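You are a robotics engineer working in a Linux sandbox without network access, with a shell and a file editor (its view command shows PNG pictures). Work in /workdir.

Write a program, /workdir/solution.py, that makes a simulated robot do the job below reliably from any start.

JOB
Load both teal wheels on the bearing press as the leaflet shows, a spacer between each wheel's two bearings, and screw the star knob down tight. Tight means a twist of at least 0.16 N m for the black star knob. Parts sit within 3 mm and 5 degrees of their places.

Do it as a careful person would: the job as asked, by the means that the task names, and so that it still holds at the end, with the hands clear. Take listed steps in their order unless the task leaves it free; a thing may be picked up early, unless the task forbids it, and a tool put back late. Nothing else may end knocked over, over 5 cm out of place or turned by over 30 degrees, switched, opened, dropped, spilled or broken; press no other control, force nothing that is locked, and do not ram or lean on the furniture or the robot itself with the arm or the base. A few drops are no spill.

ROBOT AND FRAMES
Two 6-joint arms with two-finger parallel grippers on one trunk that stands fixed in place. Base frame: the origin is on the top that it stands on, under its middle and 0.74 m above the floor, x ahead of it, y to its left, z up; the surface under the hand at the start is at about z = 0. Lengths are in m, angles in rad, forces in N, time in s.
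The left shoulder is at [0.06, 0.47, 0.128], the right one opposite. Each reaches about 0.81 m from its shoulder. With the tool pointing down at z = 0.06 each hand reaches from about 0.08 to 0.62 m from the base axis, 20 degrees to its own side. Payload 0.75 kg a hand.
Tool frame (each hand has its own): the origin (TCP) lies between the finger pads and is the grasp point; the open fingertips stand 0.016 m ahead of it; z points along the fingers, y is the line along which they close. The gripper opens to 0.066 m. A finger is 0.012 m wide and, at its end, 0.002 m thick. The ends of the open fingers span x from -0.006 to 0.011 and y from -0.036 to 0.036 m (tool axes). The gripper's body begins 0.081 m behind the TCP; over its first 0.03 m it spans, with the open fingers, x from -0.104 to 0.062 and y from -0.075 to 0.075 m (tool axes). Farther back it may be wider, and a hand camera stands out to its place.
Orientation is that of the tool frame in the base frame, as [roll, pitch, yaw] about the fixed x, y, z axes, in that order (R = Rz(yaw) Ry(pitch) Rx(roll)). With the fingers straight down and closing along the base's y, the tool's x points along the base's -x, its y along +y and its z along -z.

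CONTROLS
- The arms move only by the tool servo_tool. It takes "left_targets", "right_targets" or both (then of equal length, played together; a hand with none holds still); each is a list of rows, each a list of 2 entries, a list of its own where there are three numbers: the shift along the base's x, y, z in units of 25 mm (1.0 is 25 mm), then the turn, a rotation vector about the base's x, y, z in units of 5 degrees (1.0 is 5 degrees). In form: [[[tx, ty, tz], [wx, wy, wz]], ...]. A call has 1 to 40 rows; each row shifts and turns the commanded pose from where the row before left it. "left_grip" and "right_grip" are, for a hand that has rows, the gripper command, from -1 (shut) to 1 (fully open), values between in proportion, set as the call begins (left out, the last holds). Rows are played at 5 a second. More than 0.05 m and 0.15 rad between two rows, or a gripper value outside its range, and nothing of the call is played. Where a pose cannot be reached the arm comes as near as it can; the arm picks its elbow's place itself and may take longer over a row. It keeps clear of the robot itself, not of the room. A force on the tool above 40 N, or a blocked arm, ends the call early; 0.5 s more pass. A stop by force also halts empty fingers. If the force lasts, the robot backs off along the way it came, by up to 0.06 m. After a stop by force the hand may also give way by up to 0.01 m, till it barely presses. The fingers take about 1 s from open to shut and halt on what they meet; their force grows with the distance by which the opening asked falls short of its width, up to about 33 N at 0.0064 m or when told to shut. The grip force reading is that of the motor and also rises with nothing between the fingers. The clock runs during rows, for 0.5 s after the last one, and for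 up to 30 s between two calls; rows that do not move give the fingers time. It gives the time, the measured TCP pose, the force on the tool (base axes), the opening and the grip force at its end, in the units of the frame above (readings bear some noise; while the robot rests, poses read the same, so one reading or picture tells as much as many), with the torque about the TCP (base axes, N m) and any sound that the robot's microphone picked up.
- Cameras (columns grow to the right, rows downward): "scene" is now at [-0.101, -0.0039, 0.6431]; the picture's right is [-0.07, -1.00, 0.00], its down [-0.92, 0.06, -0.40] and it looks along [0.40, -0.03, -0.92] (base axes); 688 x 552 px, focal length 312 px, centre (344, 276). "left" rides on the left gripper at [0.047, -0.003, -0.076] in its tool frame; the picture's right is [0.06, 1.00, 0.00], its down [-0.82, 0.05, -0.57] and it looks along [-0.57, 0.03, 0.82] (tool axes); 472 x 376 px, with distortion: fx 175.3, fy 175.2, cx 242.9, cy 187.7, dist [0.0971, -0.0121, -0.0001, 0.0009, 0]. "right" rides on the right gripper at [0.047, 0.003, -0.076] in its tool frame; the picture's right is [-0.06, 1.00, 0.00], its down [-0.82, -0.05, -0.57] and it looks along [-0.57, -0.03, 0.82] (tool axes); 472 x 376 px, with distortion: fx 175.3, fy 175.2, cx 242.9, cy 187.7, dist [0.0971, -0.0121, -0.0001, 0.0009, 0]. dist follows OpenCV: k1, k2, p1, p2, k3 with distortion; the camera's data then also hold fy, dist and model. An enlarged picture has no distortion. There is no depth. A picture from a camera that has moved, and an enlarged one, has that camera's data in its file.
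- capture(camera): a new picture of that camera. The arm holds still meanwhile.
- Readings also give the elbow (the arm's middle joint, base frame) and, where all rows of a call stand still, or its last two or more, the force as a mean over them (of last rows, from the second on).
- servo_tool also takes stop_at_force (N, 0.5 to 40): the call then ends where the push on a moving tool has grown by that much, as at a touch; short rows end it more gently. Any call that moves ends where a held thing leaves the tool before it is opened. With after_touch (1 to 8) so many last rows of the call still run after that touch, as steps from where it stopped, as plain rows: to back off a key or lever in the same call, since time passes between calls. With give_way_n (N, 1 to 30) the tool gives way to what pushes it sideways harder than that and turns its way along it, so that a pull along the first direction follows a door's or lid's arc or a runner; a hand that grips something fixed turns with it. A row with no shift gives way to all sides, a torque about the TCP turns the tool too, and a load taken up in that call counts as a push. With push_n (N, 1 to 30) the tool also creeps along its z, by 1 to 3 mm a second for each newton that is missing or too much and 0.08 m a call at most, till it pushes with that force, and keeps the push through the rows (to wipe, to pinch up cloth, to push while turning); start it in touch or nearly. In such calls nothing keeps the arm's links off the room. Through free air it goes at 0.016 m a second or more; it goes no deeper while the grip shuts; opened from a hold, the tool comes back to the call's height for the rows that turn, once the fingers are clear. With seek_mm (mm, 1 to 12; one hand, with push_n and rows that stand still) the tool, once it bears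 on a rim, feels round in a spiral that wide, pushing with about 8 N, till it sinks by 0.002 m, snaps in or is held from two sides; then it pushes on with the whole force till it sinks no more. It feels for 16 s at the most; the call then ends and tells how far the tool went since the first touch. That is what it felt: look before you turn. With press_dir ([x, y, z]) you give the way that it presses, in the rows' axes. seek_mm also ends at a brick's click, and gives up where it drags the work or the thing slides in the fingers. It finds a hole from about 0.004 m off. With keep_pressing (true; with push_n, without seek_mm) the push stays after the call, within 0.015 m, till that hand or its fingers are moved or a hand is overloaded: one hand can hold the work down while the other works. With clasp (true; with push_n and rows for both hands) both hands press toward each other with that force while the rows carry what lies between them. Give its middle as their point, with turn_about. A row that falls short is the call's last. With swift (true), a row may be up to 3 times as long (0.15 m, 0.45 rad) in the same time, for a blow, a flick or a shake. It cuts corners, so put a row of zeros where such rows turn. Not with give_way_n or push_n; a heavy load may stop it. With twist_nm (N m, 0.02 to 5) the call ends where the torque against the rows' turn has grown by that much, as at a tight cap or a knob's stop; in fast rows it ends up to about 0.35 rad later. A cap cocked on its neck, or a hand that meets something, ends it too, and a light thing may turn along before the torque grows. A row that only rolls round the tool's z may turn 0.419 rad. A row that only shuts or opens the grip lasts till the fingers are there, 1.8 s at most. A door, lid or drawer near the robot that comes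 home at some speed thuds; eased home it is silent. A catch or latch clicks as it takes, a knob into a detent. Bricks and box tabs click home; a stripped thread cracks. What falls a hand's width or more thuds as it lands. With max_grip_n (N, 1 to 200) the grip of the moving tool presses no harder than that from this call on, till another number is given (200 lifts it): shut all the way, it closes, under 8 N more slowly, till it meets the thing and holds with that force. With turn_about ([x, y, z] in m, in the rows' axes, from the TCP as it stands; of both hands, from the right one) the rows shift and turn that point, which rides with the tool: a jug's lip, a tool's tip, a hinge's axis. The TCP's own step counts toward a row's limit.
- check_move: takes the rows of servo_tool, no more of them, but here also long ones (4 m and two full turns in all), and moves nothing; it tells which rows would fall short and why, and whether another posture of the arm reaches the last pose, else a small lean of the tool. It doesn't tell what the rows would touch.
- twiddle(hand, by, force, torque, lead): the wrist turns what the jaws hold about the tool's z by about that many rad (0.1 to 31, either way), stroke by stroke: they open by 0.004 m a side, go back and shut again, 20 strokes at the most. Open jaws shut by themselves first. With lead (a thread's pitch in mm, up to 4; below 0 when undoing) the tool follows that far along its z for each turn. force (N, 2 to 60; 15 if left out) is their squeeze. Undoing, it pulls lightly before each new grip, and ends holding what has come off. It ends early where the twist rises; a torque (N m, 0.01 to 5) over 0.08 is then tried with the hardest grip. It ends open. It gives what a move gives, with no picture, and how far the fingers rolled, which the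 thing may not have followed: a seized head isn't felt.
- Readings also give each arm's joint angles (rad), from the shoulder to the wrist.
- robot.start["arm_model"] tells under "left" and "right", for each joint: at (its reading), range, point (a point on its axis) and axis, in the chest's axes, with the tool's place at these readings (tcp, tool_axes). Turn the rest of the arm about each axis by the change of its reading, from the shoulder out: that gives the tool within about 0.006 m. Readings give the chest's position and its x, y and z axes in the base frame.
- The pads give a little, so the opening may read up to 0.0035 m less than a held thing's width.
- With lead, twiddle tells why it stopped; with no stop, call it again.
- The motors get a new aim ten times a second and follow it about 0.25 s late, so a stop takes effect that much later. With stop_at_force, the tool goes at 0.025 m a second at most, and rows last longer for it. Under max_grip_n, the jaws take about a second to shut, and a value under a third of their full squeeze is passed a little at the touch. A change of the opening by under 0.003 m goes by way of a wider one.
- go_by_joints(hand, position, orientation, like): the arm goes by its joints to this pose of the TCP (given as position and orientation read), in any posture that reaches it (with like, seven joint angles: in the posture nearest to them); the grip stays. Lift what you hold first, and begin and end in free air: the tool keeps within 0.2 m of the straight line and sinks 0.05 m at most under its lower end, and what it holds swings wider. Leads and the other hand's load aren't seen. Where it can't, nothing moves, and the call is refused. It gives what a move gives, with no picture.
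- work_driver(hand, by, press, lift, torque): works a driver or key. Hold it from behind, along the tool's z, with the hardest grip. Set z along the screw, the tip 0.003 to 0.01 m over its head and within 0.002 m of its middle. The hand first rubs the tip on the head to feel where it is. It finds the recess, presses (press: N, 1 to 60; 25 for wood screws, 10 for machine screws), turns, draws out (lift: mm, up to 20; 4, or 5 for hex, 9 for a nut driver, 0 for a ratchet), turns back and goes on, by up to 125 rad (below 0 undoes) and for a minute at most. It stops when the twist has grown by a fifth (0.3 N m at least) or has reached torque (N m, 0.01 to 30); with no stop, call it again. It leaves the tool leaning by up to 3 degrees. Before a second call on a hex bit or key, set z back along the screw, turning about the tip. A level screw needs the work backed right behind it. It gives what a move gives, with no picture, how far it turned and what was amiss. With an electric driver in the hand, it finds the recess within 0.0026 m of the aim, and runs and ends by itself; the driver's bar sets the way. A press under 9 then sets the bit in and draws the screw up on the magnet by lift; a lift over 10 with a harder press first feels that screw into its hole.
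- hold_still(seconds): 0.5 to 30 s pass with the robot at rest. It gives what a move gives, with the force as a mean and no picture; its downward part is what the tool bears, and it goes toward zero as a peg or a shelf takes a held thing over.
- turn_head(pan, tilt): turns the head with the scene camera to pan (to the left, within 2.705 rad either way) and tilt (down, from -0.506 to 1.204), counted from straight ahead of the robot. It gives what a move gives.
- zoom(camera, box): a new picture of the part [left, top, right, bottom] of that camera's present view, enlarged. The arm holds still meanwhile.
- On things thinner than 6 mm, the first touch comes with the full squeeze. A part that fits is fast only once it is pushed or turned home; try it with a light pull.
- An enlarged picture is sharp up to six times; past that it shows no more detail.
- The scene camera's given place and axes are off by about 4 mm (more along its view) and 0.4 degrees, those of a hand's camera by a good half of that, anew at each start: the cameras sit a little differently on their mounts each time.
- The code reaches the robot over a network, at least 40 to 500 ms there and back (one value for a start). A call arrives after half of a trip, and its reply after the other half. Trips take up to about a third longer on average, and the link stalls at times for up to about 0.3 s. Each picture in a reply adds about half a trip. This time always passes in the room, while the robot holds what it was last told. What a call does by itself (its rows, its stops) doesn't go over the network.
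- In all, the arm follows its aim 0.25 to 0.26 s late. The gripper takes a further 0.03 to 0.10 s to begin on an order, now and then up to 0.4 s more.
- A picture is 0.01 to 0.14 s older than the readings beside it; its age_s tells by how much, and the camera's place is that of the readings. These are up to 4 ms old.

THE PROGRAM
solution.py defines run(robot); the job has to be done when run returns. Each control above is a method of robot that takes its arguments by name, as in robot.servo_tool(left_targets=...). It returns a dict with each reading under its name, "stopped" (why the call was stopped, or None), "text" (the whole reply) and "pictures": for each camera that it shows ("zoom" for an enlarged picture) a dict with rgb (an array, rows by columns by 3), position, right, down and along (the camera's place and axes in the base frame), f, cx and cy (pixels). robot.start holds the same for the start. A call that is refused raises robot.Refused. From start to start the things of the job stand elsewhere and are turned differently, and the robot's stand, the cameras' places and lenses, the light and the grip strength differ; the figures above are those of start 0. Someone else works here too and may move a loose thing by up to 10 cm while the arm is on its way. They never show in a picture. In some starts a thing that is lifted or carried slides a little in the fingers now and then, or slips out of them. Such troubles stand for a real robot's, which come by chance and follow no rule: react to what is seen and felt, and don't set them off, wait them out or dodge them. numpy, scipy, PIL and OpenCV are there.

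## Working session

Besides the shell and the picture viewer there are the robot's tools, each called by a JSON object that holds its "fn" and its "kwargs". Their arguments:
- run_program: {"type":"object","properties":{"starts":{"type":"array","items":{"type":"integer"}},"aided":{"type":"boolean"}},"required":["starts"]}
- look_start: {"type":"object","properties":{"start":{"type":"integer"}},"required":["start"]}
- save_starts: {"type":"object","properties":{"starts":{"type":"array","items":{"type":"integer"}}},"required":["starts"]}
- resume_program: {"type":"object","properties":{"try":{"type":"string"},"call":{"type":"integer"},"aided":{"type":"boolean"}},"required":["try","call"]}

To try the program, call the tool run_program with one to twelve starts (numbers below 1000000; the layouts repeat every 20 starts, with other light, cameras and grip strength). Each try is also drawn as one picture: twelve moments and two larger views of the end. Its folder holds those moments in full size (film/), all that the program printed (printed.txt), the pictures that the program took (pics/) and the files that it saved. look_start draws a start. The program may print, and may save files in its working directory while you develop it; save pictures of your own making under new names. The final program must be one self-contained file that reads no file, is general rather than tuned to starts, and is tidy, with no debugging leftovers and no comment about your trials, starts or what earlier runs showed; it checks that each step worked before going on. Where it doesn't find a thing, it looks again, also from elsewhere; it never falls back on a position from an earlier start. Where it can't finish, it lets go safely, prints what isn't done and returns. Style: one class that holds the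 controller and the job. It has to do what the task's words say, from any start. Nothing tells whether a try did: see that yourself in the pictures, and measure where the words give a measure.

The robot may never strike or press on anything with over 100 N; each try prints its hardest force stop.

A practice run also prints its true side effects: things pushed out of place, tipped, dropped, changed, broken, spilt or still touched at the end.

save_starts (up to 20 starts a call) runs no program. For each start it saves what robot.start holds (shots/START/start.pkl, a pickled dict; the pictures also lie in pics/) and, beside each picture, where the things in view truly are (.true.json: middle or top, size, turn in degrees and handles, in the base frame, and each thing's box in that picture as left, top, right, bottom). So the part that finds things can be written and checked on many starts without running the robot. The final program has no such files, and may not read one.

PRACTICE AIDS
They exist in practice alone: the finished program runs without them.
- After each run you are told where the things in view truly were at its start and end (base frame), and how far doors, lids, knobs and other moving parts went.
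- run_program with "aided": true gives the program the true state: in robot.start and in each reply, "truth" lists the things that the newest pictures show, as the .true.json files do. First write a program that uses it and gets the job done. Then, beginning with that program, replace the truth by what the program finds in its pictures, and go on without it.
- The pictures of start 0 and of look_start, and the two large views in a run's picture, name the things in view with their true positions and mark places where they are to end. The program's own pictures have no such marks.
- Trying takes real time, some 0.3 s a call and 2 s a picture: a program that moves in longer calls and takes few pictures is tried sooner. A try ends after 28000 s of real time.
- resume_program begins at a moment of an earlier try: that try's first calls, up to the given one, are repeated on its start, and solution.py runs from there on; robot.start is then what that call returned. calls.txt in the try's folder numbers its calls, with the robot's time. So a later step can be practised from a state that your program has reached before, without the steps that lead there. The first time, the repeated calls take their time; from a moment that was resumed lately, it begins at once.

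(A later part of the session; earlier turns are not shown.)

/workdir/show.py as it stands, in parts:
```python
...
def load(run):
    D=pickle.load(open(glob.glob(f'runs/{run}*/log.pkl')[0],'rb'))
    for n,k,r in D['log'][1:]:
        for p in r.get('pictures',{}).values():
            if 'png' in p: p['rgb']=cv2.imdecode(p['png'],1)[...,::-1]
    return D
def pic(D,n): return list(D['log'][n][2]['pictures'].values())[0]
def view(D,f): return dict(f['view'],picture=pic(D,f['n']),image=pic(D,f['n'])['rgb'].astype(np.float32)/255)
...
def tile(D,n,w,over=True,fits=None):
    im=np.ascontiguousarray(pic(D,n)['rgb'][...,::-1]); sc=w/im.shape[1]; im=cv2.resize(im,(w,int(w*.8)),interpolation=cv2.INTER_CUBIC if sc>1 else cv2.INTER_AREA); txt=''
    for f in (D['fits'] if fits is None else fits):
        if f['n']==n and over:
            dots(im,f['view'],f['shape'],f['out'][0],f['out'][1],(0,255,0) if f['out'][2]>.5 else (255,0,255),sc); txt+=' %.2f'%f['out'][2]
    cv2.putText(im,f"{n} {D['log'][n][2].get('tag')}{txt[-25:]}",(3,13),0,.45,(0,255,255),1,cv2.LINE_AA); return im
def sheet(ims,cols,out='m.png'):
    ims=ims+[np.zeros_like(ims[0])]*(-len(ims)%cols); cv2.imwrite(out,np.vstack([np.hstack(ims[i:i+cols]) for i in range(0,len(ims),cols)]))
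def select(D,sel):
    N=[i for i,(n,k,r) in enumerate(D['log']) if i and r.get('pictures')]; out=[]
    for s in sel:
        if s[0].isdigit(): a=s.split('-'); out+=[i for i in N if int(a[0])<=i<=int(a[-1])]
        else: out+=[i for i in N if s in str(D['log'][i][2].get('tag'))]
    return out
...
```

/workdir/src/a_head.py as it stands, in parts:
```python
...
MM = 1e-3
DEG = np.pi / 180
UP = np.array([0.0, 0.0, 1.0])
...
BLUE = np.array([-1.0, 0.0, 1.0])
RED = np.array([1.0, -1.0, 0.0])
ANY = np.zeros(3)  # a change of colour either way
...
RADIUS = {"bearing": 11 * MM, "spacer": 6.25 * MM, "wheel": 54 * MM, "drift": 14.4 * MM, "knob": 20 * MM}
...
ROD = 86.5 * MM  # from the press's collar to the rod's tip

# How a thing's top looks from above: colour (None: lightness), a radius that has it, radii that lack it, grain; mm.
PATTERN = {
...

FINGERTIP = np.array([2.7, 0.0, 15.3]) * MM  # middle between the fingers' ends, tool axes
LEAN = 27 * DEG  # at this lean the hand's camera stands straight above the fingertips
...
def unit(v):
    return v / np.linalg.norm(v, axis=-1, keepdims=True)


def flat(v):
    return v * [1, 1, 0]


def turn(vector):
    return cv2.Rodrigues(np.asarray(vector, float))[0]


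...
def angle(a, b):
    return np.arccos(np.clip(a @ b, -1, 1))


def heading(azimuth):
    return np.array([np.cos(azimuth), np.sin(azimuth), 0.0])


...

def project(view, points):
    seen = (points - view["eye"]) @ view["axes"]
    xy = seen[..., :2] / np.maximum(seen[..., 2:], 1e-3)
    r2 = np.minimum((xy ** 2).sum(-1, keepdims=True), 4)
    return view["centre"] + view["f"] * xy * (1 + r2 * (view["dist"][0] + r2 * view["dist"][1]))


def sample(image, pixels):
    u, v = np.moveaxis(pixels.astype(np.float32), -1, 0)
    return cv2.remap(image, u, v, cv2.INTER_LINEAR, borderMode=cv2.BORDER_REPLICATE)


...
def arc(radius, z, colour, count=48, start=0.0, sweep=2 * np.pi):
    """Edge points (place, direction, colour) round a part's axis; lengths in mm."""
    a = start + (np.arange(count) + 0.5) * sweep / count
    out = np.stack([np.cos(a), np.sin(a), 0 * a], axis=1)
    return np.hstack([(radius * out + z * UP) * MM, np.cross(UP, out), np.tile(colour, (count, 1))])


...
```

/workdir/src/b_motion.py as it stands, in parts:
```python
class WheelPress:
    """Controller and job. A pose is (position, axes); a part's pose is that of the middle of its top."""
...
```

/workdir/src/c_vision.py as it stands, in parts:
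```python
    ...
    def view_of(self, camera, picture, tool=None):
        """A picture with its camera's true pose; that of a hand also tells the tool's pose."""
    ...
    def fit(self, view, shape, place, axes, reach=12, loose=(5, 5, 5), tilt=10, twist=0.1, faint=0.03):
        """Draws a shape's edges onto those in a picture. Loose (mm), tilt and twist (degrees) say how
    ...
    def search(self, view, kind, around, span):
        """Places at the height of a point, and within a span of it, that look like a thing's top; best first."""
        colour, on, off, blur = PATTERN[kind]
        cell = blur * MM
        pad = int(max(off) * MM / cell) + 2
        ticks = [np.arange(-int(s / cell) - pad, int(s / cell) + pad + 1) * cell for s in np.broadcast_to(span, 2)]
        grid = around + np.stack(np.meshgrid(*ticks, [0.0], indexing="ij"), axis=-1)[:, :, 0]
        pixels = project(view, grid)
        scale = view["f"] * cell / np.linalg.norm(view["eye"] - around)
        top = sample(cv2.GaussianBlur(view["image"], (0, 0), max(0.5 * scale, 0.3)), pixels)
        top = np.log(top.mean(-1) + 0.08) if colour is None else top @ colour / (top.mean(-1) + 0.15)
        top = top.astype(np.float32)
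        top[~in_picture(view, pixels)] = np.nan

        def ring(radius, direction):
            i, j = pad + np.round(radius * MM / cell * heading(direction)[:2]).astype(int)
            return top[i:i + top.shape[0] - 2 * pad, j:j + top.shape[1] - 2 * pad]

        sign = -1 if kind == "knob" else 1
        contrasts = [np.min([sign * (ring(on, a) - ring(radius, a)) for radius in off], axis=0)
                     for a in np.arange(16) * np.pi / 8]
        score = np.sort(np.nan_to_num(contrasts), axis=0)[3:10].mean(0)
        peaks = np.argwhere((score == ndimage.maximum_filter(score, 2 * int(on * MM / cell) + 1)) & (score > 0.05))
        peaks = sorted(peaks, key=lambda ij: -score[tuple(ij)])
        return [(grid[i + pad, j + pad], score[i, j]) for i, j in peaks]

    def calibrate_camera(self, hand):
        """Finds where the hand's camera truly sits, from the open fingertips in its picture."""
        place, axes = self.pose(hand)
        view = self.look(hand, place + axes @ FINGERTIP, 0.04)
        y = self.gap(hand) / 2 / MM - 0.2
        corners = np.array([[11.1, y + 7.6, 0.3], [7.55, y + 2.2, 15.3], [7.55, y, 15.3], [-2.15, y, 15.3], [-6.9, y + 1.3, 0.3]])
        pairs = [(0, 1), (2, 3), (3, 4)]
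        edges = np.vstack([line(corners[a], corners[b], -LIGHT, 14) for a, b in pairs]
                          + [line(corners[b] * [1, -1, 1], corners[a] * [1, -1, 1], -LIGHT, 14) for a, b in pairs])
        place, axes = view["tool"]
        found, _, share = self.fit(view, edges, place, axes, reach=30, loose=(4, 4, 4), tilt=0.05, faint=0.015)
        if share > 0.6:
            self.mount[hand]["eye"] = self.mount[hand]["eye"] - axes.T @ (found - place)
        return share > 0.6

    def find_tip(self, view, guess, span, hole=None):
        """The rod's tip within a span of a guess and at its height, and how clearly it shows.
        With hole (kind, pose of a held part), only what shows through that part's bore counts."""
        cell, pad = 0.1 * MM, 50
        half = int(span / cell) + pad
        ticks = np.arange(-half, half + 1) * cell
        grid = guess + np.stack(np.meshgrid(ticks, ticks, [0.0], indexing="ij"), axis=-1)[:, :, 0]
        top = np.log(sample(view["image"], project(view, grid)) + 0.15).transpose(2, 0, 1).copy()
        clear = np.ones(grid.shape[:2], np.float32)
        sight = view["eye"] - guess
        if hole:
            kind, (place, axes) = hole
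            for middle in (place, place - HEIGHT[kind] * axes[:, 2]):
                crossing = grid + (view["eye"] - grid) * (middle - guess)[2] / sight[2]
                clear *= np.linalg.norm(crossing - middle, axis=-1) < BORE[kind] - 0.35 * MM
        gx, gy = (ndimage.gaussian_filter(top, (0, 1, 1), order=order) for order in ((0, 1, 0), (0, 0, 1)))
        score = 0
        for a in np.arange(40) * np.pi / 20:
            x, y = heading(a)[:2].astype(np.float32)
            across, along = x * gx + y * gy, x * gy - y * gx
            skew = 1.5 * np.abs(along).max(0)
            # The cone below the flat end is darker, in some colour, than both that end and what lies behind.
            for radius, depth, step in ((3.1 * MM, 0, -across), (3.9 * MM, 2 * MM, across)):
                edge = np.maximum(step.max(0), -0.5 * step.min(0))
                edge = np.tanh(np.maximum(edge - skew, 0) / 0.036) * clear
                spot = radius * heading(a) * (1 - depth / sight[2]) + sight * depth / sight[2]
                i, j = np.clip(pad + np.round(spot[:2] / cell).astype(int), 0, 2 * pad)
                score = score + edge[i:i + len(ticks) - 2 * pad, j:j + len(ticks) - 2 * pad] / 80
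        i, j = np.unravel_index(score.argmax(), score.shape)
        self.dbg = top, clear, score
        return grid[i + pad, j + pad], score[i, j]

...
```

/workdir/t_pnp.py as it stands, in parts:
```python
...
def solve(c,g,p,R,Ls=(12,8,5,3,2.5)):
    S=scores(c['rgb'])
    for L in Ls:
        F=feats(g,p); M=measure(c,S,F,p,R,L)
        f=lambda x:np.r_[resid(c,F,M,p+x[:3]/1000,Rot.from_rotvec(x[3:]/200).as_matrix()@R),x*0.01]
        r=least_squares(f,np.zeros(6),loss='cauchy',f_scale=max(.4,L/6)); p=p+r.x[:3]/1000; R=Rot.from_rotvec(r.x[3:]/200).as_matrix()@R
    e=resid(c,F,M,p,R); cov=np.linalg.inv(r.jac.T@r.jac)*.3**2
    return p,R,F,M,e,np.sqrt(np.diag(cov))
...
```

View /workdir/m.png

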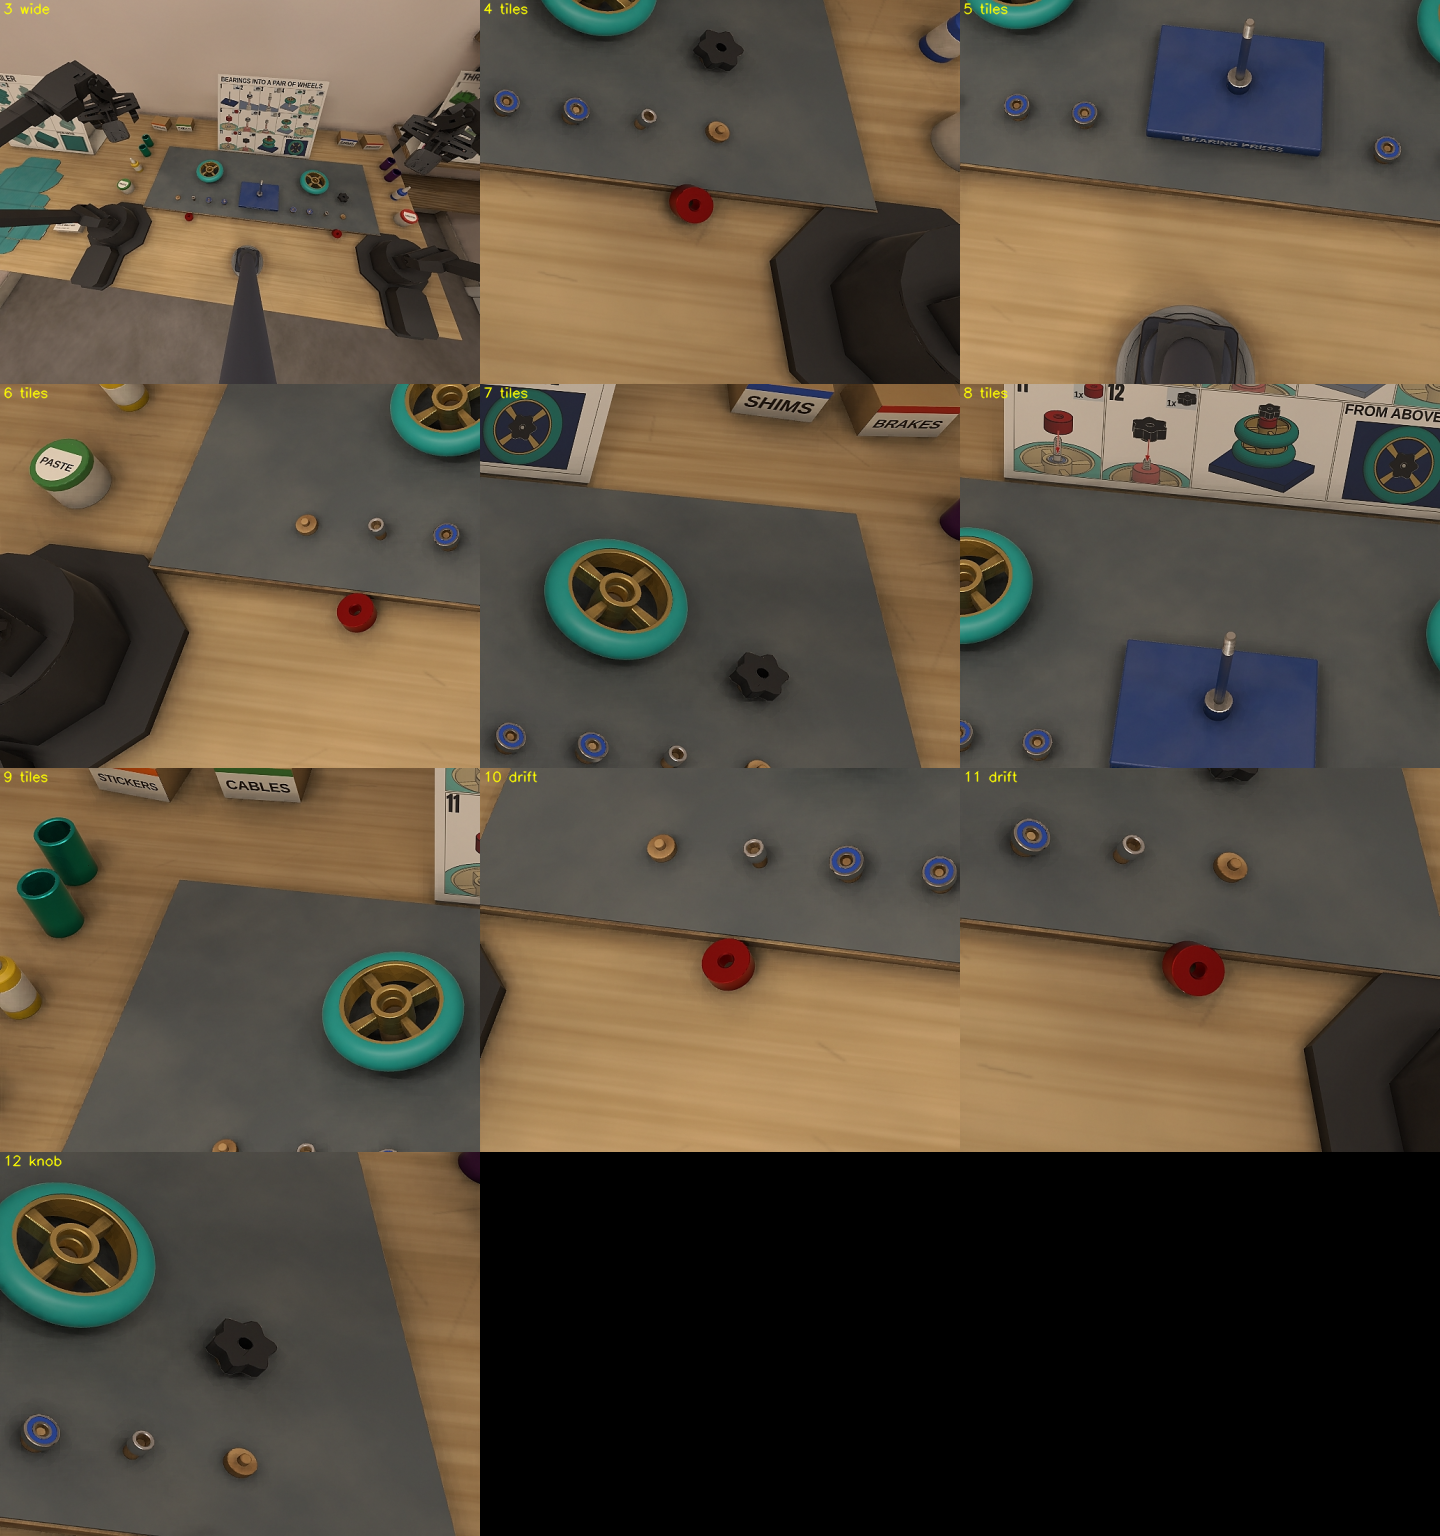

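```bash
cd /workdir && cat > t8.py <<'EOF'
exec(open('show.py').read().split('if __name__')[0])
np.set_printoptions(precision=1,suppress=True,linewidth=200)
class R: pass
def mk(D):
    r=R(); r.start=D['log'][0][2]; return WheelPress(r)
WORD={'bearing':'sealed','spacer':'spacer','wheel':'stunt wheel','drift':'drift','knob':'knob','collar':'bearing press'}
Z={'bearing':.029,'spacer':.032,'wheel':.05,'drift':.02,'knob':.032,'collar':.0425,'peg':.025}
def truth(D,kind):
    return [np.array(t['centre'][:2]+[Z[kind]]) for t in D['log'][0][2]['truth'] if WORD[kind] in t['name']]
if __name__=='__main__':
  import time
  for st in range(101,111):
    D=load('015_start%d'%st); g=mk(D); print(st)
    V=[g.view_of('scene',pic(D,n)) for n in select(D,['tiles'])]
    C=[(x,y) for x in(.15,.38) for y in(-.33,0,.33)]
    for kind in Z:
        t0=time.time()
        out=[]
        for v,c in zip(V,C): out+=g.search(v,kind,np.r_[c,Z[kind]],(.115,.165))
        out.sort(key=lambda o:-o[1])
        T=truth(D,kind) if kind!='peg' else []
        s=''
        for p,sc in out[:len(T)+3]:
            d=min([np.linalg.norm(p-t) for t in T]+[9])
            s+=' %.2f%s'%(sc,'[%.0f]'%(d*1000) if d<.02 else '(%.2f,%.2f)'%tuple(p[:2]))
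        print('  ',kind,s,'%.1fs'%(time.time()-t0))
EOF
python3 t8.py
```

```text
101
   bearing  0.90[3] 0.86[6] 0.85[5] 0.85[4] 1.0s
   spacer  0.53[6] 0.41[3] 0.08(0.20,-0.21) 0.06(0.35,-0.25) 1.3s
   wheel  0.70[7] 0.61[1] 0.2s
   drift  1.10[6] 1.10[7] 0.34(0.44,0.49) 0.27(0.33,0.18) 0.24(0.33,-0.23) 0.2s
   knob  0.70(0.12,0.22) 0.63(0.39,0.48) 0.62(0.49,-0.16) 0.58[12] 0.1s
   collar  0.59[4] 0.47(0.19,-0.33) 0.47(0.19,0.28) 0.32(0.13,0.22) 0.3s
   peg  0.60(0.14,0.23) 0.58(0.13,-0.18) 0.55(0.24,-0.01) 0.3s
102
   bearing  0.83[7] 0.82[5] 0.81[7] 0.81[7] 0.80[6] 0.8s
   spacer  0.71[5] 0.52[7] 0.07(0.25,0.17) 0.07(0.26,-0.10) 0.07(0.26,-0.15) 1.1s
   wheel  0.69[9] 0.46[5] 0.1s
   drift  1.23[6] 1.04[2] 0.26(0.39,0.24) 0.26(0.38,-0.19) 0.25(0.38,-0.17) 0.2s
   knob  0.79(0.15,0.26) 0.74(0.44,-0.48) 0.66(0.27,-0.35) 0.55[10] 0.1s
   collar  0.61[6] 0.47(0.25,0.34) 0.46(0.24,-0.27) 0.41(0.27,-0.35) 0.3s
   peg  0.65(0.29,-0.36) 0.62(0.28,-0.37) 0.61(0.27,-0.49) 0.3s
103
   bearing  0.93[3] 0.89[3] 0.89[2] 0.88[3] 0.8s
   spacer  0.57[3] 0.46[2] 0.10(0.20,-0.21) 0.06(0.48,0.13) 0.06(0.36,0.19) 1.0s
   wheel  0.68[2] 0.67[2] 0.1s
   drift  1.05[4] 1.00[5] 0.33(0.44,0.49) 0.29(0.49,0.06) 0.27(0.33,0.18) 0.1s
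   knob  0.67(0.13,0.22) 0.64(0.49,-0.02) 0.63(0.14,-0.29) 0.63(0.49,-0.06) 0.1s
   collar  0.58[3] 0.46(0.20,-0.32) 0.46(0.20,0.28) 0.37(0.14,-0.30) 0.3s
   peg  0.59(0.14,-0.31) 0.56(0.14,0.23) 0.56(0.26,-0.02) 0.3s
104
   bearing  0.89[14] 0.88[7] 0.87[9] 0.86[13] 0.8s
   spacer  0.57[7] 0.49[16] 0.12(0.35,0.18) 0.07(0.35,-0.25) 0.06(0.20,-0.16) 1.3s
   wheel  0.64[9] 0.49[16] 0.2s
   drift  1.24[18] 1.01[5] 0.32(0.43,0.47) 0.29(0.48,0.05) 0.25(0.32,0.17) 0.2s
   knob  0.77(0.49,-0.02) 0.70(0.11,-0.32) 0.67(0.32,0.27) 0.65(0.48,-0.07) 0.2s
   collar  0.58[10] 0.46(0.33,0.27) 0.46(0.19,0.27) 0.46(0.19,-0.33) 0.3s
   peg  0.64(0.35,0.28) 0.56(0.33,0.28) 0.54(0.34,-0.29) 0.2s
105
   bearing  0.91[4] 0.87[4] 0.87[4] 0.86[4] 0.7s
   spacer  0.56[3] 0.46[4] 0.07(0.36,0.20) 0.05(0.21,-0.15) 1.4s
   wheel  0.67[5] 0.64[5] 0.2s
   drift  1.26[6] 1.13[2] 0.34(0.44,0.49) 0.27(0.49,0.06) 0.26(0.33,0.22) 0.2s
   knob  0.76(0.19,-0.40) 0.62(0.49,-0.06) 0.62(0.39,0.48) 0.60(0.49,-0.13) 0.2s
   collar  0.59[4] 0.48(0.20,0.28) 0.47(0.20,-0.32) 0.43(0.20,-0.41) 0.4s
   peg  0.66(0.20,-0.42) 0.63(0.21,-0.42) 0.59(0.19,-0.41) 0.3s
106
   bearing  0.94[11] 0.92[8] 0.90[7] 0.89[11] 1.0s
   spacer  0.55[7] 0.51[12] 0.10(0.35,0.21) 0.07(0.34,-0.23) 0.06(0.34,-0.21) 1.6s
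   wheel  0.67[15] 0.66[9] 0.2s
   drift  1.28[17] 1.08[11] 0.27(0.32,0.20) 0.25(0.31,-0.21) 0.25(0.32,0.23) 0.2s
   knob  0.75(0.27,0.36) 0.65(0.13,0.01) 0.60(0.49,-0.12) 0.57[14] 0.2s
   collar  0.60[10] 0.49(0.18,-0.31) 0.48(0.19,0.30) 0.45(0.27,0.35) 0.4s
   peg  0.68(0.30,0.38) 0.64(0.29,0.38) 0.56(0.28,0.36) 0.4s
107
   bearing  0.83[10] 0.82[8] 0.80[9] 0.79[9] 1.0s
   spacer  0.57[11] 0.49[9] 0.08(0.23,-0.14) 0.07(0.23,0.11) 0.07(0.39,-0.24) 1.4s
   wheel  0.65[10] 0.59[9] 0.2s
   drift  1.18[9] 1.07[12] 0.28(0.36,0.18) 0.27[18] 0.27(0.36,-0.23) 0.2s
   knob  0.66(0.32,-0.39) 0.63(0.43,0.49) 0.54(0.30,-0.33) 0.49(0.38,0.17) 0.2s
   collar  0.58[9] 0.46(0.23,-0.32) 0.44(0.23,0.28) 0.41(0.19,0.15) 0.4s
   peg  0.67(0.20,0.16) 0.60(0.20,0.17) 0.58(0.20,0.17) 0.3s
108
   bearing  0.88[8] 0.88[11] 0.88[9] 0.86[11] 1.0s
   spacer  0.58[8] 0.43[12] 0.06(0.19,-0.12) 1.5s
   wheel  0.65[9] 0.61[13] 0.1s
   drift  1.27[11] 1.23[10] 0.29(0.48,0.10) 0.24(0.32,0.21) 0.23(0.32,-0.20) 0.2s
   knob  0.77(0.49,0.03) 0.77(0.20,0.35) 0.77(0.17,-0.34) 0.71(0.39,-0.49) 0.2s
   collar  0.59[9] 0.48(0.18,-0.30) 0.46(0.18,0.30) 0.45(0.21,0.35) 0.5s
   peg  0.66(0.22,0.37) 0.64(0.22,0.36) 0.64(0.18,-0.36) 0.3s
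109
   bearing  0.95[7] 0.89[7] 0.89[7] 0.88[6] 0.9s
   spacer  0.66[7] 0.47[7] 0.09(0.38,0.22) 0.07(0.39,-0.22) 1.4s
   wheel  0.68[8] 0.67[7] 0.2s
   drift  1.30[4] 1.10[8] 0.25(0.36,0.21) 0.24(0.37,-0.23) 0.23(0.37,-0.20) 0.2s
   knob  0.74(0.43,-0.47) 0.71(0.38,0.08) 0.70(0.49,-0.47) 0.64(0.17,-0.23) 0.2s
   collar  0.62[7] 0.49(0.22,0.30) 0.47(0.23,-0.30) 0.45(0.39,0.09) 0.4s
   peg  0.71(0.41,0.09) 0.71(0.26,-0.49) 0.66(0.38,0.09) 0.3s
110
   bearing  0.83[6] 0.81[5] 0.80[5] 0.80[5] 0.77[5] 0.9s
   spacer  0.67[5] 0.53[7] 0.06(0.25,-0.10) 0.06(0.25,-0.16) 0.06(0.40,0.25) 1.4s
   wheel  0.62[5] 0.59[6] 0.2s
   drift  1.05[5] 1.00[12] 0.25(0.38,-0.18) 0.24(0.38,0.23) 0.24(0.38,-0.21) 0.2s
   knob  0.77(0.15,0.23) 0.70(0.44,-0.49) 0.62(0.15,-0.06) 0.53[7] 0.2s
   collar  0.57[5] 0.46(0.24,-0.28) 0.46(0.24,0.32) 0.30(0.15,0.23) 0.3s
   peg  0.51(0.25,-0.29) 0.50(0.25,0.33) 0.49(0.31,0.03) 0.3s
```

```bash
cd /workdir && cat > t9.py <<'EOF'
exec(open('t8.py').read().split("if __name__=='__main__':\n  import")[0])
def meet(rays):
    M=[np.eye(3)-np.outer(d,d) for e,d in rays]
    return np.linalg.solve(sum(M),sum(m@e for m,(e,d) in zip(M,rays)))
ims=[]
for st in range(101,111):
    D=load('015_start%d'%st); g=mk(D)
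    T=truth(D,'collar')[0]
    F=[f for f in D['fits'] if f['tag']=='rod']
    for hi in (0,1):
        rays=[];cr=[];s=''
        for f in F[2*hi:2*hi+2]:
            v=view(D,f); c=g.search(v,'collar',T,.03)
            p,A,sh=g.fit(v,'collar',c[0][0],np.eye(3),loose=(10,10,10),tilt=1)
            t,sc=g.find_tip(v,p+UP*ROD,.008)
            d=unit(t-v['eye']); b=d@(p-v['eye']); k=b-np.sqrt(b*b-np.sum((p-v['eye'])**2)+ROD**2); t=v['eye']+k*d
            rays.append((v['eye'],d)); cr.append((v['eye'],unit(p-v['eye'])))
            s+=' | %.2f %.2f %.2f tip%s lev%s'%(c[0][1],sh,sc,(t-T-UP*ROD)*1000,unit(t-p)[:2]/DEG)
            if st<103:
                im=tile(D,f['n'],360,True,[dict(f,out=(p,A,sh)),dict(f,shape=arc(3.1,0,ANY,16),out=(t,A,1))]); ims.append(im)
        t=meet(rays); p=meet(cr)
        print(st,hi,s,'|| tri',(t-T-UP*ROD)*1000,unit(t-p)[:2]/DEG,'%.1f'%(np.linalg.norm(t-p)*1000))
sheet(ims,4)
EOF
python3 t9.py
```

```text
101 0  | 0.37 0.79 0.07 tip[16.6  5.4  3.7] lev[-4.1  0.8] | 0.18 0.88 0.15 tip[14.9  4.6 -5.3] lev[-5.3 -5. ] || tri [16.9  3.9  0.5] [-4.4 -2.3] 75.5
101 1  | 0.44 0.83 0.74 tip[-5.5  8.   1.8] lev[ 0.5 -2.4] | 0.26 0.85 0.73 tip[-7.5  8.8 -1.3] lev[-0.4 -2.9] || tri [-6.   8.7  1.4] [ 0.3 -2.5] 89.0
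102 0  | 0.43 0.85 0.77 tip[ 3.1  7.9 -6.7] lev[ 1.5 -0.8] | 0.33 0.85 0.65 tip[-1.   5.5 -3.6] lev[ 0.9 -0.2] || tri [ 0.8  6.7 -1.4] [ 1.1 -0.5] 87.2
102 1  | 0.49 0.85 0.75 tip[-1.2 -1.5 -3.6] lev[0.6 0.8] | 0.32 0.85 0.68 tip[-1.9 -4.2 -1.4] lev[-0.1  0.2] || tri [-1.6 -2.9  0.8] [0.2 0.5] 87.8
103 0  | 0.32 0.85 0.74 tip[ -8.2 -11.2   8.2] lev[-0.1  2.8] | 0.23 0.85 0.77 tip[-7.8 -9.4  2.9] lev[-1.2  3.1] || tri [ -7.2 -10.9   6.5] [-0.4  2.8] 88.9
103 1  | 0.45 0.85 0.70 tip[-6.4  4.3 -2.4] lev[ 0.7 -0.9] | 0.30 0.85 0.68 tip[-5.   2.7 -3. ] lev[-0.1 -1.5] || tri [-5.6  3.6 -2.9] [ 0.4 -1.2] 90.2
104 0  | 0.39 0.85 0.67 tip[ 6.9  4.4 -1.9] lev[-1.9 -2.3] | 0.31 0.85 0.77 tip[ 3.5  5.  -3.7] lev[-2.1 -2.1] || tri [5.5 4.3 1.4] [-1.9 -2.3] 84.9
104 1  | 0.46 0.85 0.72 tip[-2.9  8.5  3.1] lev[-0.2 -2.9] | 0.26 0.88 0.73 tip[-6.7 11.2 -1.6] lev[-1.2 -3.1] || tri [-3.9 10.3  2.5] [-0.4 -2.8] 88.1
105 0  | 0.37 0.81 0.75 tip[-5.3 -4.  -1.7] lev[1.5 1.8] | 0.31 0.85 0.78 tip[-6.9 -4.  -2.1] lev[0.6 2.5] || tri [-5.9 -4.  -0.2] [1.1 2.1] 89.3
105 1  | 0.47 0.85 0.69 tip[-3.   5.6  2.5] lev[ 0.  -1.6] | 0.26 0.85 0.70 tip[-4.3  5.5  0.3] lev[-0.7 -1.9] || tri [-3.2  5.7  2.7] [-0.2 -1.7] 88.1
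106 0  | 0.38 0.83 0.71 tip[-0.9  0.6 -1.9] lev[ 0.4 -0. ] | 0.30 0.88 0.78 tip[-1.6  0.7 -1.9] lev[-0.1  0.4] || tri [-1.2  0.6 -1.2] [0.2 0.2] 88.4
106 1  | 0.48 0.85 0.76 tip[  4.5 -11.3  -7.1] lev[2.9 0.7] | 0.35 0.83 0.47 tip[-1.8 -7.4 -1.5] lev[ 2.4 -0.1] || tri [ 0.6 -9.6  0.2] [2.4 0.2] 86.7
107 0  | 0.33 0.83 0.72 tip[ -6.8 -15.9   6.3] lev[-1.   3.3] | 0.23 0.85 0.76 tip[ -8.2 -17.   -1.1] lev[-2.2  3.5] || tri [ -6.3 -17.2   3.1] [-1.2  3.3] 89.3
107 1  | 0.45 0.85 0.74 tip[-1.3  3.1 -2.1] lev[-0.3  0.9] | 0.31 0.85 0.73 tip[ 0.8 -2.9 -1.7] lev[-1.2  0.3] || tri [-0.2  0.   1.1] [-0.7  0.6] 88.7
108 0  | 0.37 0.83 0.77 tip[-5.9  5.7 -5. ] lev[4.2 1.3] | 0.32 0.85 0.54 tip[-7.   3.7 -0.1] lev[3.5 2.2] || tri [-7.1  5.2 -2.4] [3.7 1.8] 90.8
108 1  | 0.43 0.85 0.67 tip[-0.8  8.4  6.6] lev[-2.5 -0.6] | 0.27 0.85 0.69 tip[-1.2  5.7  1. ] lev[-3.2 -0.5] || tri [-0.2  7.6  6.8] [-2.6 -0.4] 85.9
109 0  | 0.32 0.81 0.80 tip[-12.8 -15.8   5. ] lev[-0.4  4.1] | 0.23 0.85 0.73 tip[-13.  -15.1  -1.2] lev[-1.6  4.4] || tri [-12.  -16.    2.4] [-0.6  4.1] 89.7
109 1  | 0.49 0.85 0.80 tip[ 1.4 -6.1 -7.4] lev[1.6 1.4] | 0.31 0.88 0.69 tip[-0.8 -6.  -2.9] lev[1.  0.7] || tri [-0.2 -6.4 -2.3] [1.2 1. ] 87.9
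110 0  | 0.42 0.85 0.74 tip[-1.7  7.3 -5.5] lev[ 2.9 -0.5] | 0.32 0.85 0.41 tip[-1.6  7.1  0.4] lev[2.4 0.2] || tri [-2.4  7.7 -2.1] [ 2.5 -0.1] 89.3
110 1  | 0.45 0.83 0.76 tip[-1.3 -3.2 -5.6] lev[ 2.3 -1. ] | 0.33 0.85 0.70 tip[-2.5 -1.8 -1.6] lev[ 1.6 -1.7] || tri [-2.4 -2.9 -2.9] [ 1.9 -1.3] 89.8
```

View /workdir/m.png

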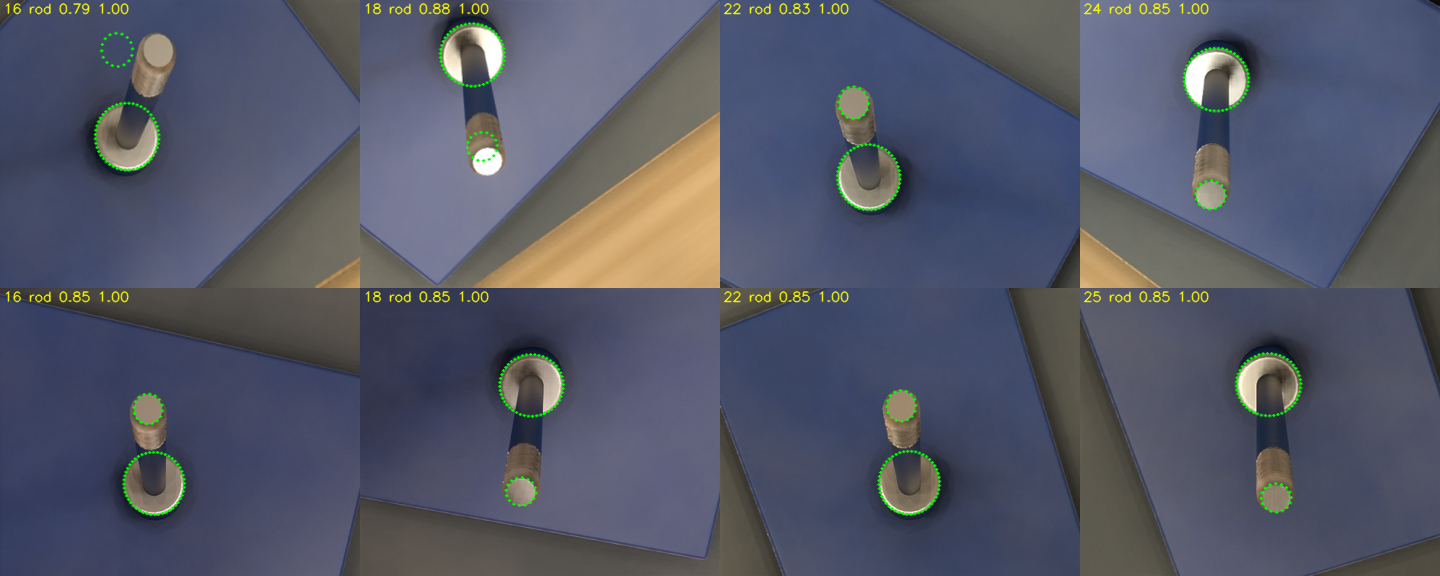

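```bash
cd /workdir && python3 - <<'EOF'
import re
a=open('src/a_head.py').read()
old=a[a.index('# How a thing\'s top looks from above'):a.index('FINGERTIP =')]
new='''# How a thing's top looks from above: its tone, a radius that has it, radii that lack it and the grain (mm),
# and the least contrast that counts.
PATTERN = {
    "bearing": (lambda rgb: tint(rgb, BLUE), 7.5, (10.2, 4.8), 0.6, 0.35),
    "spacer": (lambda rgb: np.log(rgb.mean(-1) + 0.08), 5.1, (7.6, 2.8), 0.5, 0.2),
    "wheel": (lambda rgb: tint(rgb, -RED), 47, (37, 64), 2.0, 0.3),
    "drift": (lambda rgb: tint(rgb, RED), 9, (24,), 1.5, 0.6),
    "knob": (lambda rgb: -np.log(rgb.max(-1) + 0.08) - 4 * np.ptp(rgb, axis=-1), 11, (27,), 1.5, 0.25),
    "collar": (lambda rgb: -np.maximum(tint(rgb, BLUE), 0), 8, (13.5, 20), 1.0, 0.06),
    "peg": (lambda rgb: tint(rgb, -BLUE), 7, (14, 20), 1.0, 0.25),
}

'''
a=a.replace(old,new)
a=a.replace('''def project(view''','''def tint(rgb, colour):
    return rgb @ colour / (rgb.mean(-1) + 0.15)


def crossing(rays):
    """The point nearest to all the rays, each given as (eye, a point on it)."""
    across = [np.eye(3) - np.outer(unit(point - eye), unit(point - eye)) for eye, point in rays]
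    return np.linalg.solve(sum(across), sum(m @ eye for m, (eye, _) in zip(across, rays)))


def at_height(eye, point, z):
    return eye + (point - eye) * (z - eye[2]) / (point[2] - eye[2])


def plane(around, ticks_x, ticks_y):
    return around + np.stack(np.meshgrid(ticks_x, ticks_y, [0.0], indexing="ij"), axis=-1)[:, :, 0]


def project(view''')
open('src/a_head.py','w').write(a)
c=open('src/c_vision.py').read()
c=c.replace('colour, on, off, blur = PATTERN[kind]\n        cell = blur * MM','tone, on, off, grain, least = PATTERN[kind]\n        cell = grain * MM')
c=c.replace('grid = around + np.stack(np.meshgrid(*ticks, [0.0], indexing="ij"), axis=-1)[:, :, 0]','grid = plane(around, *ticks)')
c=c.replace('grid = guess + np.stack(np.meshgrid(ticks, ticks, [0.0], indexing="ij"), axis=-1)[:, :, 0]','grid = plane(guess, ticks, ticks)')
c=c.replace('''        top = sample(cv2.GaussianBlur(view["image"], (0, 0), max(0.5 * scale, 0.3)), pixels)
        top = np.log(top.mean(-1) + 0.08) if colour is None else top @ colour / (top.mean(-1) + 0.15)
        top = top.astype(np.float32)
''','''        top = tone(sample(cv2.GaussianBlur(view["image"], (0, 0), max(0.5 * scale, 0.3)), pixels)).astype(np.float32)
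''')
c=c.replace('''        sign = -1 if kind == "knob" else 1
        contrasts = [np.min([sign * (ring(on, a) - ring(radius, a)) for radius in off], axis=0)
                     for a in np.arange(16) * np.pi / 8]
''','''        contrasts = [ring(on, a) - np.max([ring(radius, a) for radius in off], axis=0) for a in np.arange(16) * np.pi / 8]
''')
c=c.replace('(score > 0.05)','(score > least)').replace('        self.dbg = top, clear, score\n','')
c=c.replace('crossing = grid + (view','passing = grid + (view').replace('np.linalg.norm(crossing - middle','np.linalg.norm(passing - middle')
open('src/c_vision.py','w').write(c)
EOF
sed -i 's/for kind in Z:/for kind in ("knob","collar","peg"):/; s/out\[:len(T)+3\]/out[:len(T)+4]/' t8.py; python3 t8.py
```

```text
101
   knob  1.29(0.34,0.17) 1.00(0.34,-0.22) 0.96(0.34,0.22) 0.96(0.49,-0.16) 0.95(0.32,-0.24) 0.2s
   collar  0.39[5] 0.10(0.42,0.48) 0.3s
   peg  0.59(0.24,-0.01) 0.50(0.20,-0.34) 0.49(0.20,0.29) 0.35(0.14,0.23) 0.3s
102
   knob  1.25(0.44,-0.48) 1.16(0.40,0.23) 0.95(0.40,-0.16) 0.92(0.35,-0.48) 0.88(0.49,-0.47) 0.2s
   collar  0.37[5] 0.2s
   peg  0.61(0.33,0.04) 0.49(0.25,-0.28) 0.49(0.26,0.35) 0.43(0.29,-0.36) 0.2s
103
   knob  1.14(0.34,0.17) 1.04(0.34,-0.21) 1.00(0.49,-0.02) 0.97(0.49,-0.13) 0.96(0.35,0.17) 0.2s
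   collar  0.39[1] 0.09(0.42,0.48) 0.2s
   peg  0.59(0.26,-0.02) 0.51(0.20,-0.33) 0.50(0.20,0.29) 0.46(0.27,-0.02) 0.2s
104
   knob  1.02(0.34,-0.22) 0.97(0.34,0.16) 0.88(0.49,-0.02) 0.87(0.31,0.18) 0.83(0.32,-0.24) 0.3s
   collar  0.44[12] 0.09(0.49,-0.17) 0.09(0.41,0.46) 0.09(0.44,0.49) 0.3s
   peg  0.59(0.26,-0.03) 0.51(0.20,-0.34) 0.49(0.20,0.28) 0.46(0.35,0.28) 0.4s
105
   knob  1.07(0.34,0.17) 1.06(0.35,-0.21) 0.99(0.32,0.19) 0.98(0.32,-0.24) 0.94(0.35,0.22) 0.2s
   collar  0.44[2] 0.11(0.42,0.48) 0.2s
   peg  0.60(0.27,-0.02) 0.60(0.26,-0.02) 0.51(0.20,-0.33) 0.50(0.21,0.29) 0.2s
106
   knob  1.22(0.34,0.18) 1.09(0.32,-0.20) 1.07(0.34,0.24) 1.06(0.30,-0.22) 1.02(0.31,0.20) 0.2s
   collar  0.50[10] 0.08(0.42,0.49) 0.2s
   peg  0.60(0.25,-0.01) 0.52(0.18,-0.32) 0.50(0.20,0.31) 0.49(0.27,0.36) 0.2s
107
   knob  1.21(0.38,0.17) 0.94(0.38,-0.21) 0.82(0.37,0.17) 0.78(0.43,0.49) 0.61(0.20,0.01) 0.2s
   collar  0.36[10] 0.08(0.34,-0.00) 0.07(0.46,0.49) 0.2s
   peg  0.58(0.31,-0.00) 0.50(0.23,-0.33) 0.49(0.24,0.29) 0.43(0.20,0.16) 0.2s
108
   knob  1.17(0.33,-0.19) 1.05(0.33,0.19) 0.99(0.33,-0.24) 0.98(0.31,-0.20) 0.96(0.39,-0.49) 0.2s
   collar  0.54[9] 0.12(0.49,-0.12) 0.09(0.18,0.30) 0.08(0.49,-0.10) 0.08(0.18,-0.30) 0.2s
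   peg  0.59(0.25,0.00) 0.51(0.19,-0.30) 0.51(0.21,0.35) 0.50(0.19,0.31) 0.3s
109
   knob  1.23(0.43,-0.47) 1.15(0.49,-0.47) 1.14(0.37,0.19) 1.02(0.38,-0.19) 0.93(0.34,-0.48) 0.2s
   collar  0.45[7] 0.14[11] 0.2s
   peg  0.62(0.28,0.01) 0.56(0.26,-0.49) 0.53(0.38,0.09) 0.52(0.24,-0.31) 0.3s
110
   knob  1.08(0.44,-0.49) 1.05(0.39,-0.17) 0.98(0.39,-0.17) 0.95(0.39,0.22) 0.71(0.38,-0.21) 0.2s
   collar  0.39[4] 0.2s
   peg  0.57(0.31,0.03) 0.49(0.25,-0.29) 0.49(0.25,0.33) 0.34(0.15,0.23) 0.3s
```

```bash
cd /workdir && python3 - <<'EOF'
a=open('src/a_head.py').read()
a=a.replace('''-np.log(rgb.max(-1) + 0.08) - 4 * np.ptp(rgb, axis=-1), 11, (27,), 1.5, 0.25)''','''-np.log(np.minimum(rgb.max(-1) + np.ptp(rgb, axis=-1), 0.4) + 0.08), 11, (27,), 1.5, 0.2)''')
open('src/a_head.py','w').write(a)
c=open('src/c_vision.py').read()
c=c.replace('''    def calibrate_camera(''','''    def examine(self, view, kind, place):
        """The pose that best explains the thing at a place, upright or leaning, and the share of its edges found."""
        reach = 0.25 * min(RADIUS[kind], 0.02) * view["f"] / np.linalg.norm(view["eye"] - place) + 3
        starts = [np.eye(3)]
        if kind in ("drift", "knob"):
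            starts += [turn(heading(a) * 30 * DEG) for a in np.arange(6) * np.pi / 3]
        if kind == "knob":
            starts = [axes @ turn(UP * twist * DEG) for axes in starts for twist in (0, 20, 40)]
        options = {"loose": (10, 10, 15), "tilt": 2 if kind == "spacer" else 20, "twist": 20 if kind == "knob" else 0.1}
        best = max((self.fit(view, kind, place, axes, reach, **options) for axes in starts), key=lambda found: found[2])
        return self.fit(view, kind, *best[:2], reach / 2, **options)

    def calibrate_camera(''')
open('src/c_vision.py','w').write(c)
EOF
cat > t10.py <<'EOF'
exec(open('t8.py').read().split("if __name__=='__main__':\n  import")[0])
import time
ims=[]
for st in range(101,111):
    D=load('015_start%d'%st); g=mk(D); print(st)
    V=[g.view_of('scene',pic(D,n)) for n in select(D,['tiles'])]
    C=[(x,y) for x in(.15,.38) for y in(-.33,0,.33)]
    out=[]
    for v,c in zip(V,C): out+=[(p,s,v) for p,s in g.search(v,'knob',np.r_[c,.03],(.115,.165))]
    out.sort(key=lambda o:-o[1]); T=truth(D,'knob')[0]; W=truth(D,'wheel'); s=''
    for p,sc,v in [o for o in out if min(np.linalg.norm(flat(o[0]-w)) for w in W)>.062][:5]:
        q,A,sh=g.examine(v,'knob',p); d=np.linalg.norm(p-T)
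        s+=' %.2f/%.2f%s'%(sc,sh,'[%.0f]'%(d*1000) if d<.025 else '(%.2f,%.2f)'%tuple(p[:2]))
    print('  ',s)
    for kind in('drift','knob'):
        TT=[t for t in D['log'][0][2]['truth'] if kind in t['name']]
        for n,t in zip(select(D,[kind]),TT):
            v=g.view_of('scene',pic(D,n)); c=g.search(v,kind,np.r_[t['centre'][:2],.025],.03); t0=time.time()
            p,A,sh=g.examine(v,kind,c[0][0]); print('   ',kind,'%.2f tilt %.0f dir %.0f true %d  z %.0f  %.1fs'%(sh,angle(A[:,2],UP)/DEG,np.arctan2(A[1,2],A[0,2])/DEG,t['tilt'],p[2]*1000,time.time()-t0))
            if t['tilt'] or st<103:
                im=tile(D,n,1376,True,[dict(n=n,view=v,shape=kind,out=(p,A,sh))]); u=(project(v,p)*2).astype(int); ims.append(im[u[1]-120:u[1]+120,u[0]-120:u[0]+120])
sheet(ims,5)
EOF
python3 t10.py
```

```text
101
    0.53/0.37[11] 0.36/0.30[17] 0.26/0.29(0.49,-0.16)
    drift 0.98 tilt 2 dir -140 true 0  z 32  0.1s
    drift 0.96 tilt 2 dir 141 true 0  z 32  0.1s
    knob 0.29 tilt 12 dir -25 true 0  z 28  0.6s
102
    0.48/0.47[9] 0.33/0.22(0.44,-0.48) 0.23/0.19(0.49,-0.48)
    drift 0.88 tilt 0 dir -88 true 0  z 26  0.1s
    drift 0.96 tilt 3 dir 139 true 0  z 33  0.1s
    knob 0.41 tilt 29 dir 149 true 0  z 31  0.7s
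103
    0.53/0.33[7] 0.31/0.26(0.49,-0.13) 0.27/0.35[19] 0.23/0.33(0.49,-0.20)
    drift 0.96 tilt 2 dir -142 true 0  z 28  0.1s
    drift 0.95 tilt 29 dir 176 true 29  z 36  0.1s
    knob 0.33 tilt 12 dir -25 true 0  z 33  0.7s
104
    0.52/0.34[8] 0.26/0.34(0.48,-0.14) 0.25/0.38(0.49,-0.17)
    drift 0.99 tilt 2 dir -159 true 0  z 23  0.1s
    drift 0.99 tilt 3 dir 116 true 0  z 18  0.1s
    knob 0.37 tilt 13 dir 101 true 25  z 23  0.7s
105
    0.51/0.36[6] 0.25/0.33[19] 0.24/0.31(0.49,-0.13)
    drift 0.95 tilt 2 dir -176 true 0  z 29  0.1s
    drift 0.96 tilt 2 dir 117 true 0  z 34  0.1s
    knob 0.30 tilt 15 dir -136 true 0  z 26  0.7s
106
    0.59/0.39[13] 0.45/0.76[16] 0.24/0.19(0.15,-0.44)
    drift 0.98 tilt 2 dir -129 true 0  z 47  0.1s
    drift 0.94 tilt 45 dir 179 true 46  z 44  0.2s
    knob 0.31 tilt 12 dir -28 true 0  z 28  0.7s
107
    0.51/0.35[19] 0.25/0.23(0.30,-0.00)
    drift 0.98 tilt 1 dir 180 true 0  z 39  0.2s
    drift 0.91 tilt 2 dir 146 true 0  z 29  0.2s
    knob 0.34 tilt 30 dir 137 true 0  z 28  0.6s
108
    0.65/0.37[11] 0.58/0.32[7] 0.36/0.19(0.39,-0.49) 0.34/0.19(0.45,-0.48)
    drift 0.98 tilt 2 dir -115 true 0  z 31  0.1s
    drift 0.95 tilt 2 dir 97 true 0  z 36  0.1s
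    knob 0.29 tilt 12 dir -28 true 0  z 20  0.7s
109
    0.51/0.37[19] 0.23/0.25(0.49,-0.47) 0.21/0.26(0.43,-0.48)
    drift 0.96 tilt 2 dir -159 true 0  z 31  0.2s
    drift 0.99 tilt 44 dir 180 true 46  z 30  0.1s
    knob 0.35 tilt 11 dir -25 true 0  z 20  0.6s
110
    0.48/0.42[7] 0.45/0.23(0.44,-0.49) 0.20/0.25(0.31,0.03)
    drift 0.94 tilt 3 dir -145 true 0  z 21  0.2s
    drift 0.94 tilt 3 dir 153 true 0  z 27  0.2s
    knob 0.42 tilt 30 dir 143 true 0  z 33  0.6s
```

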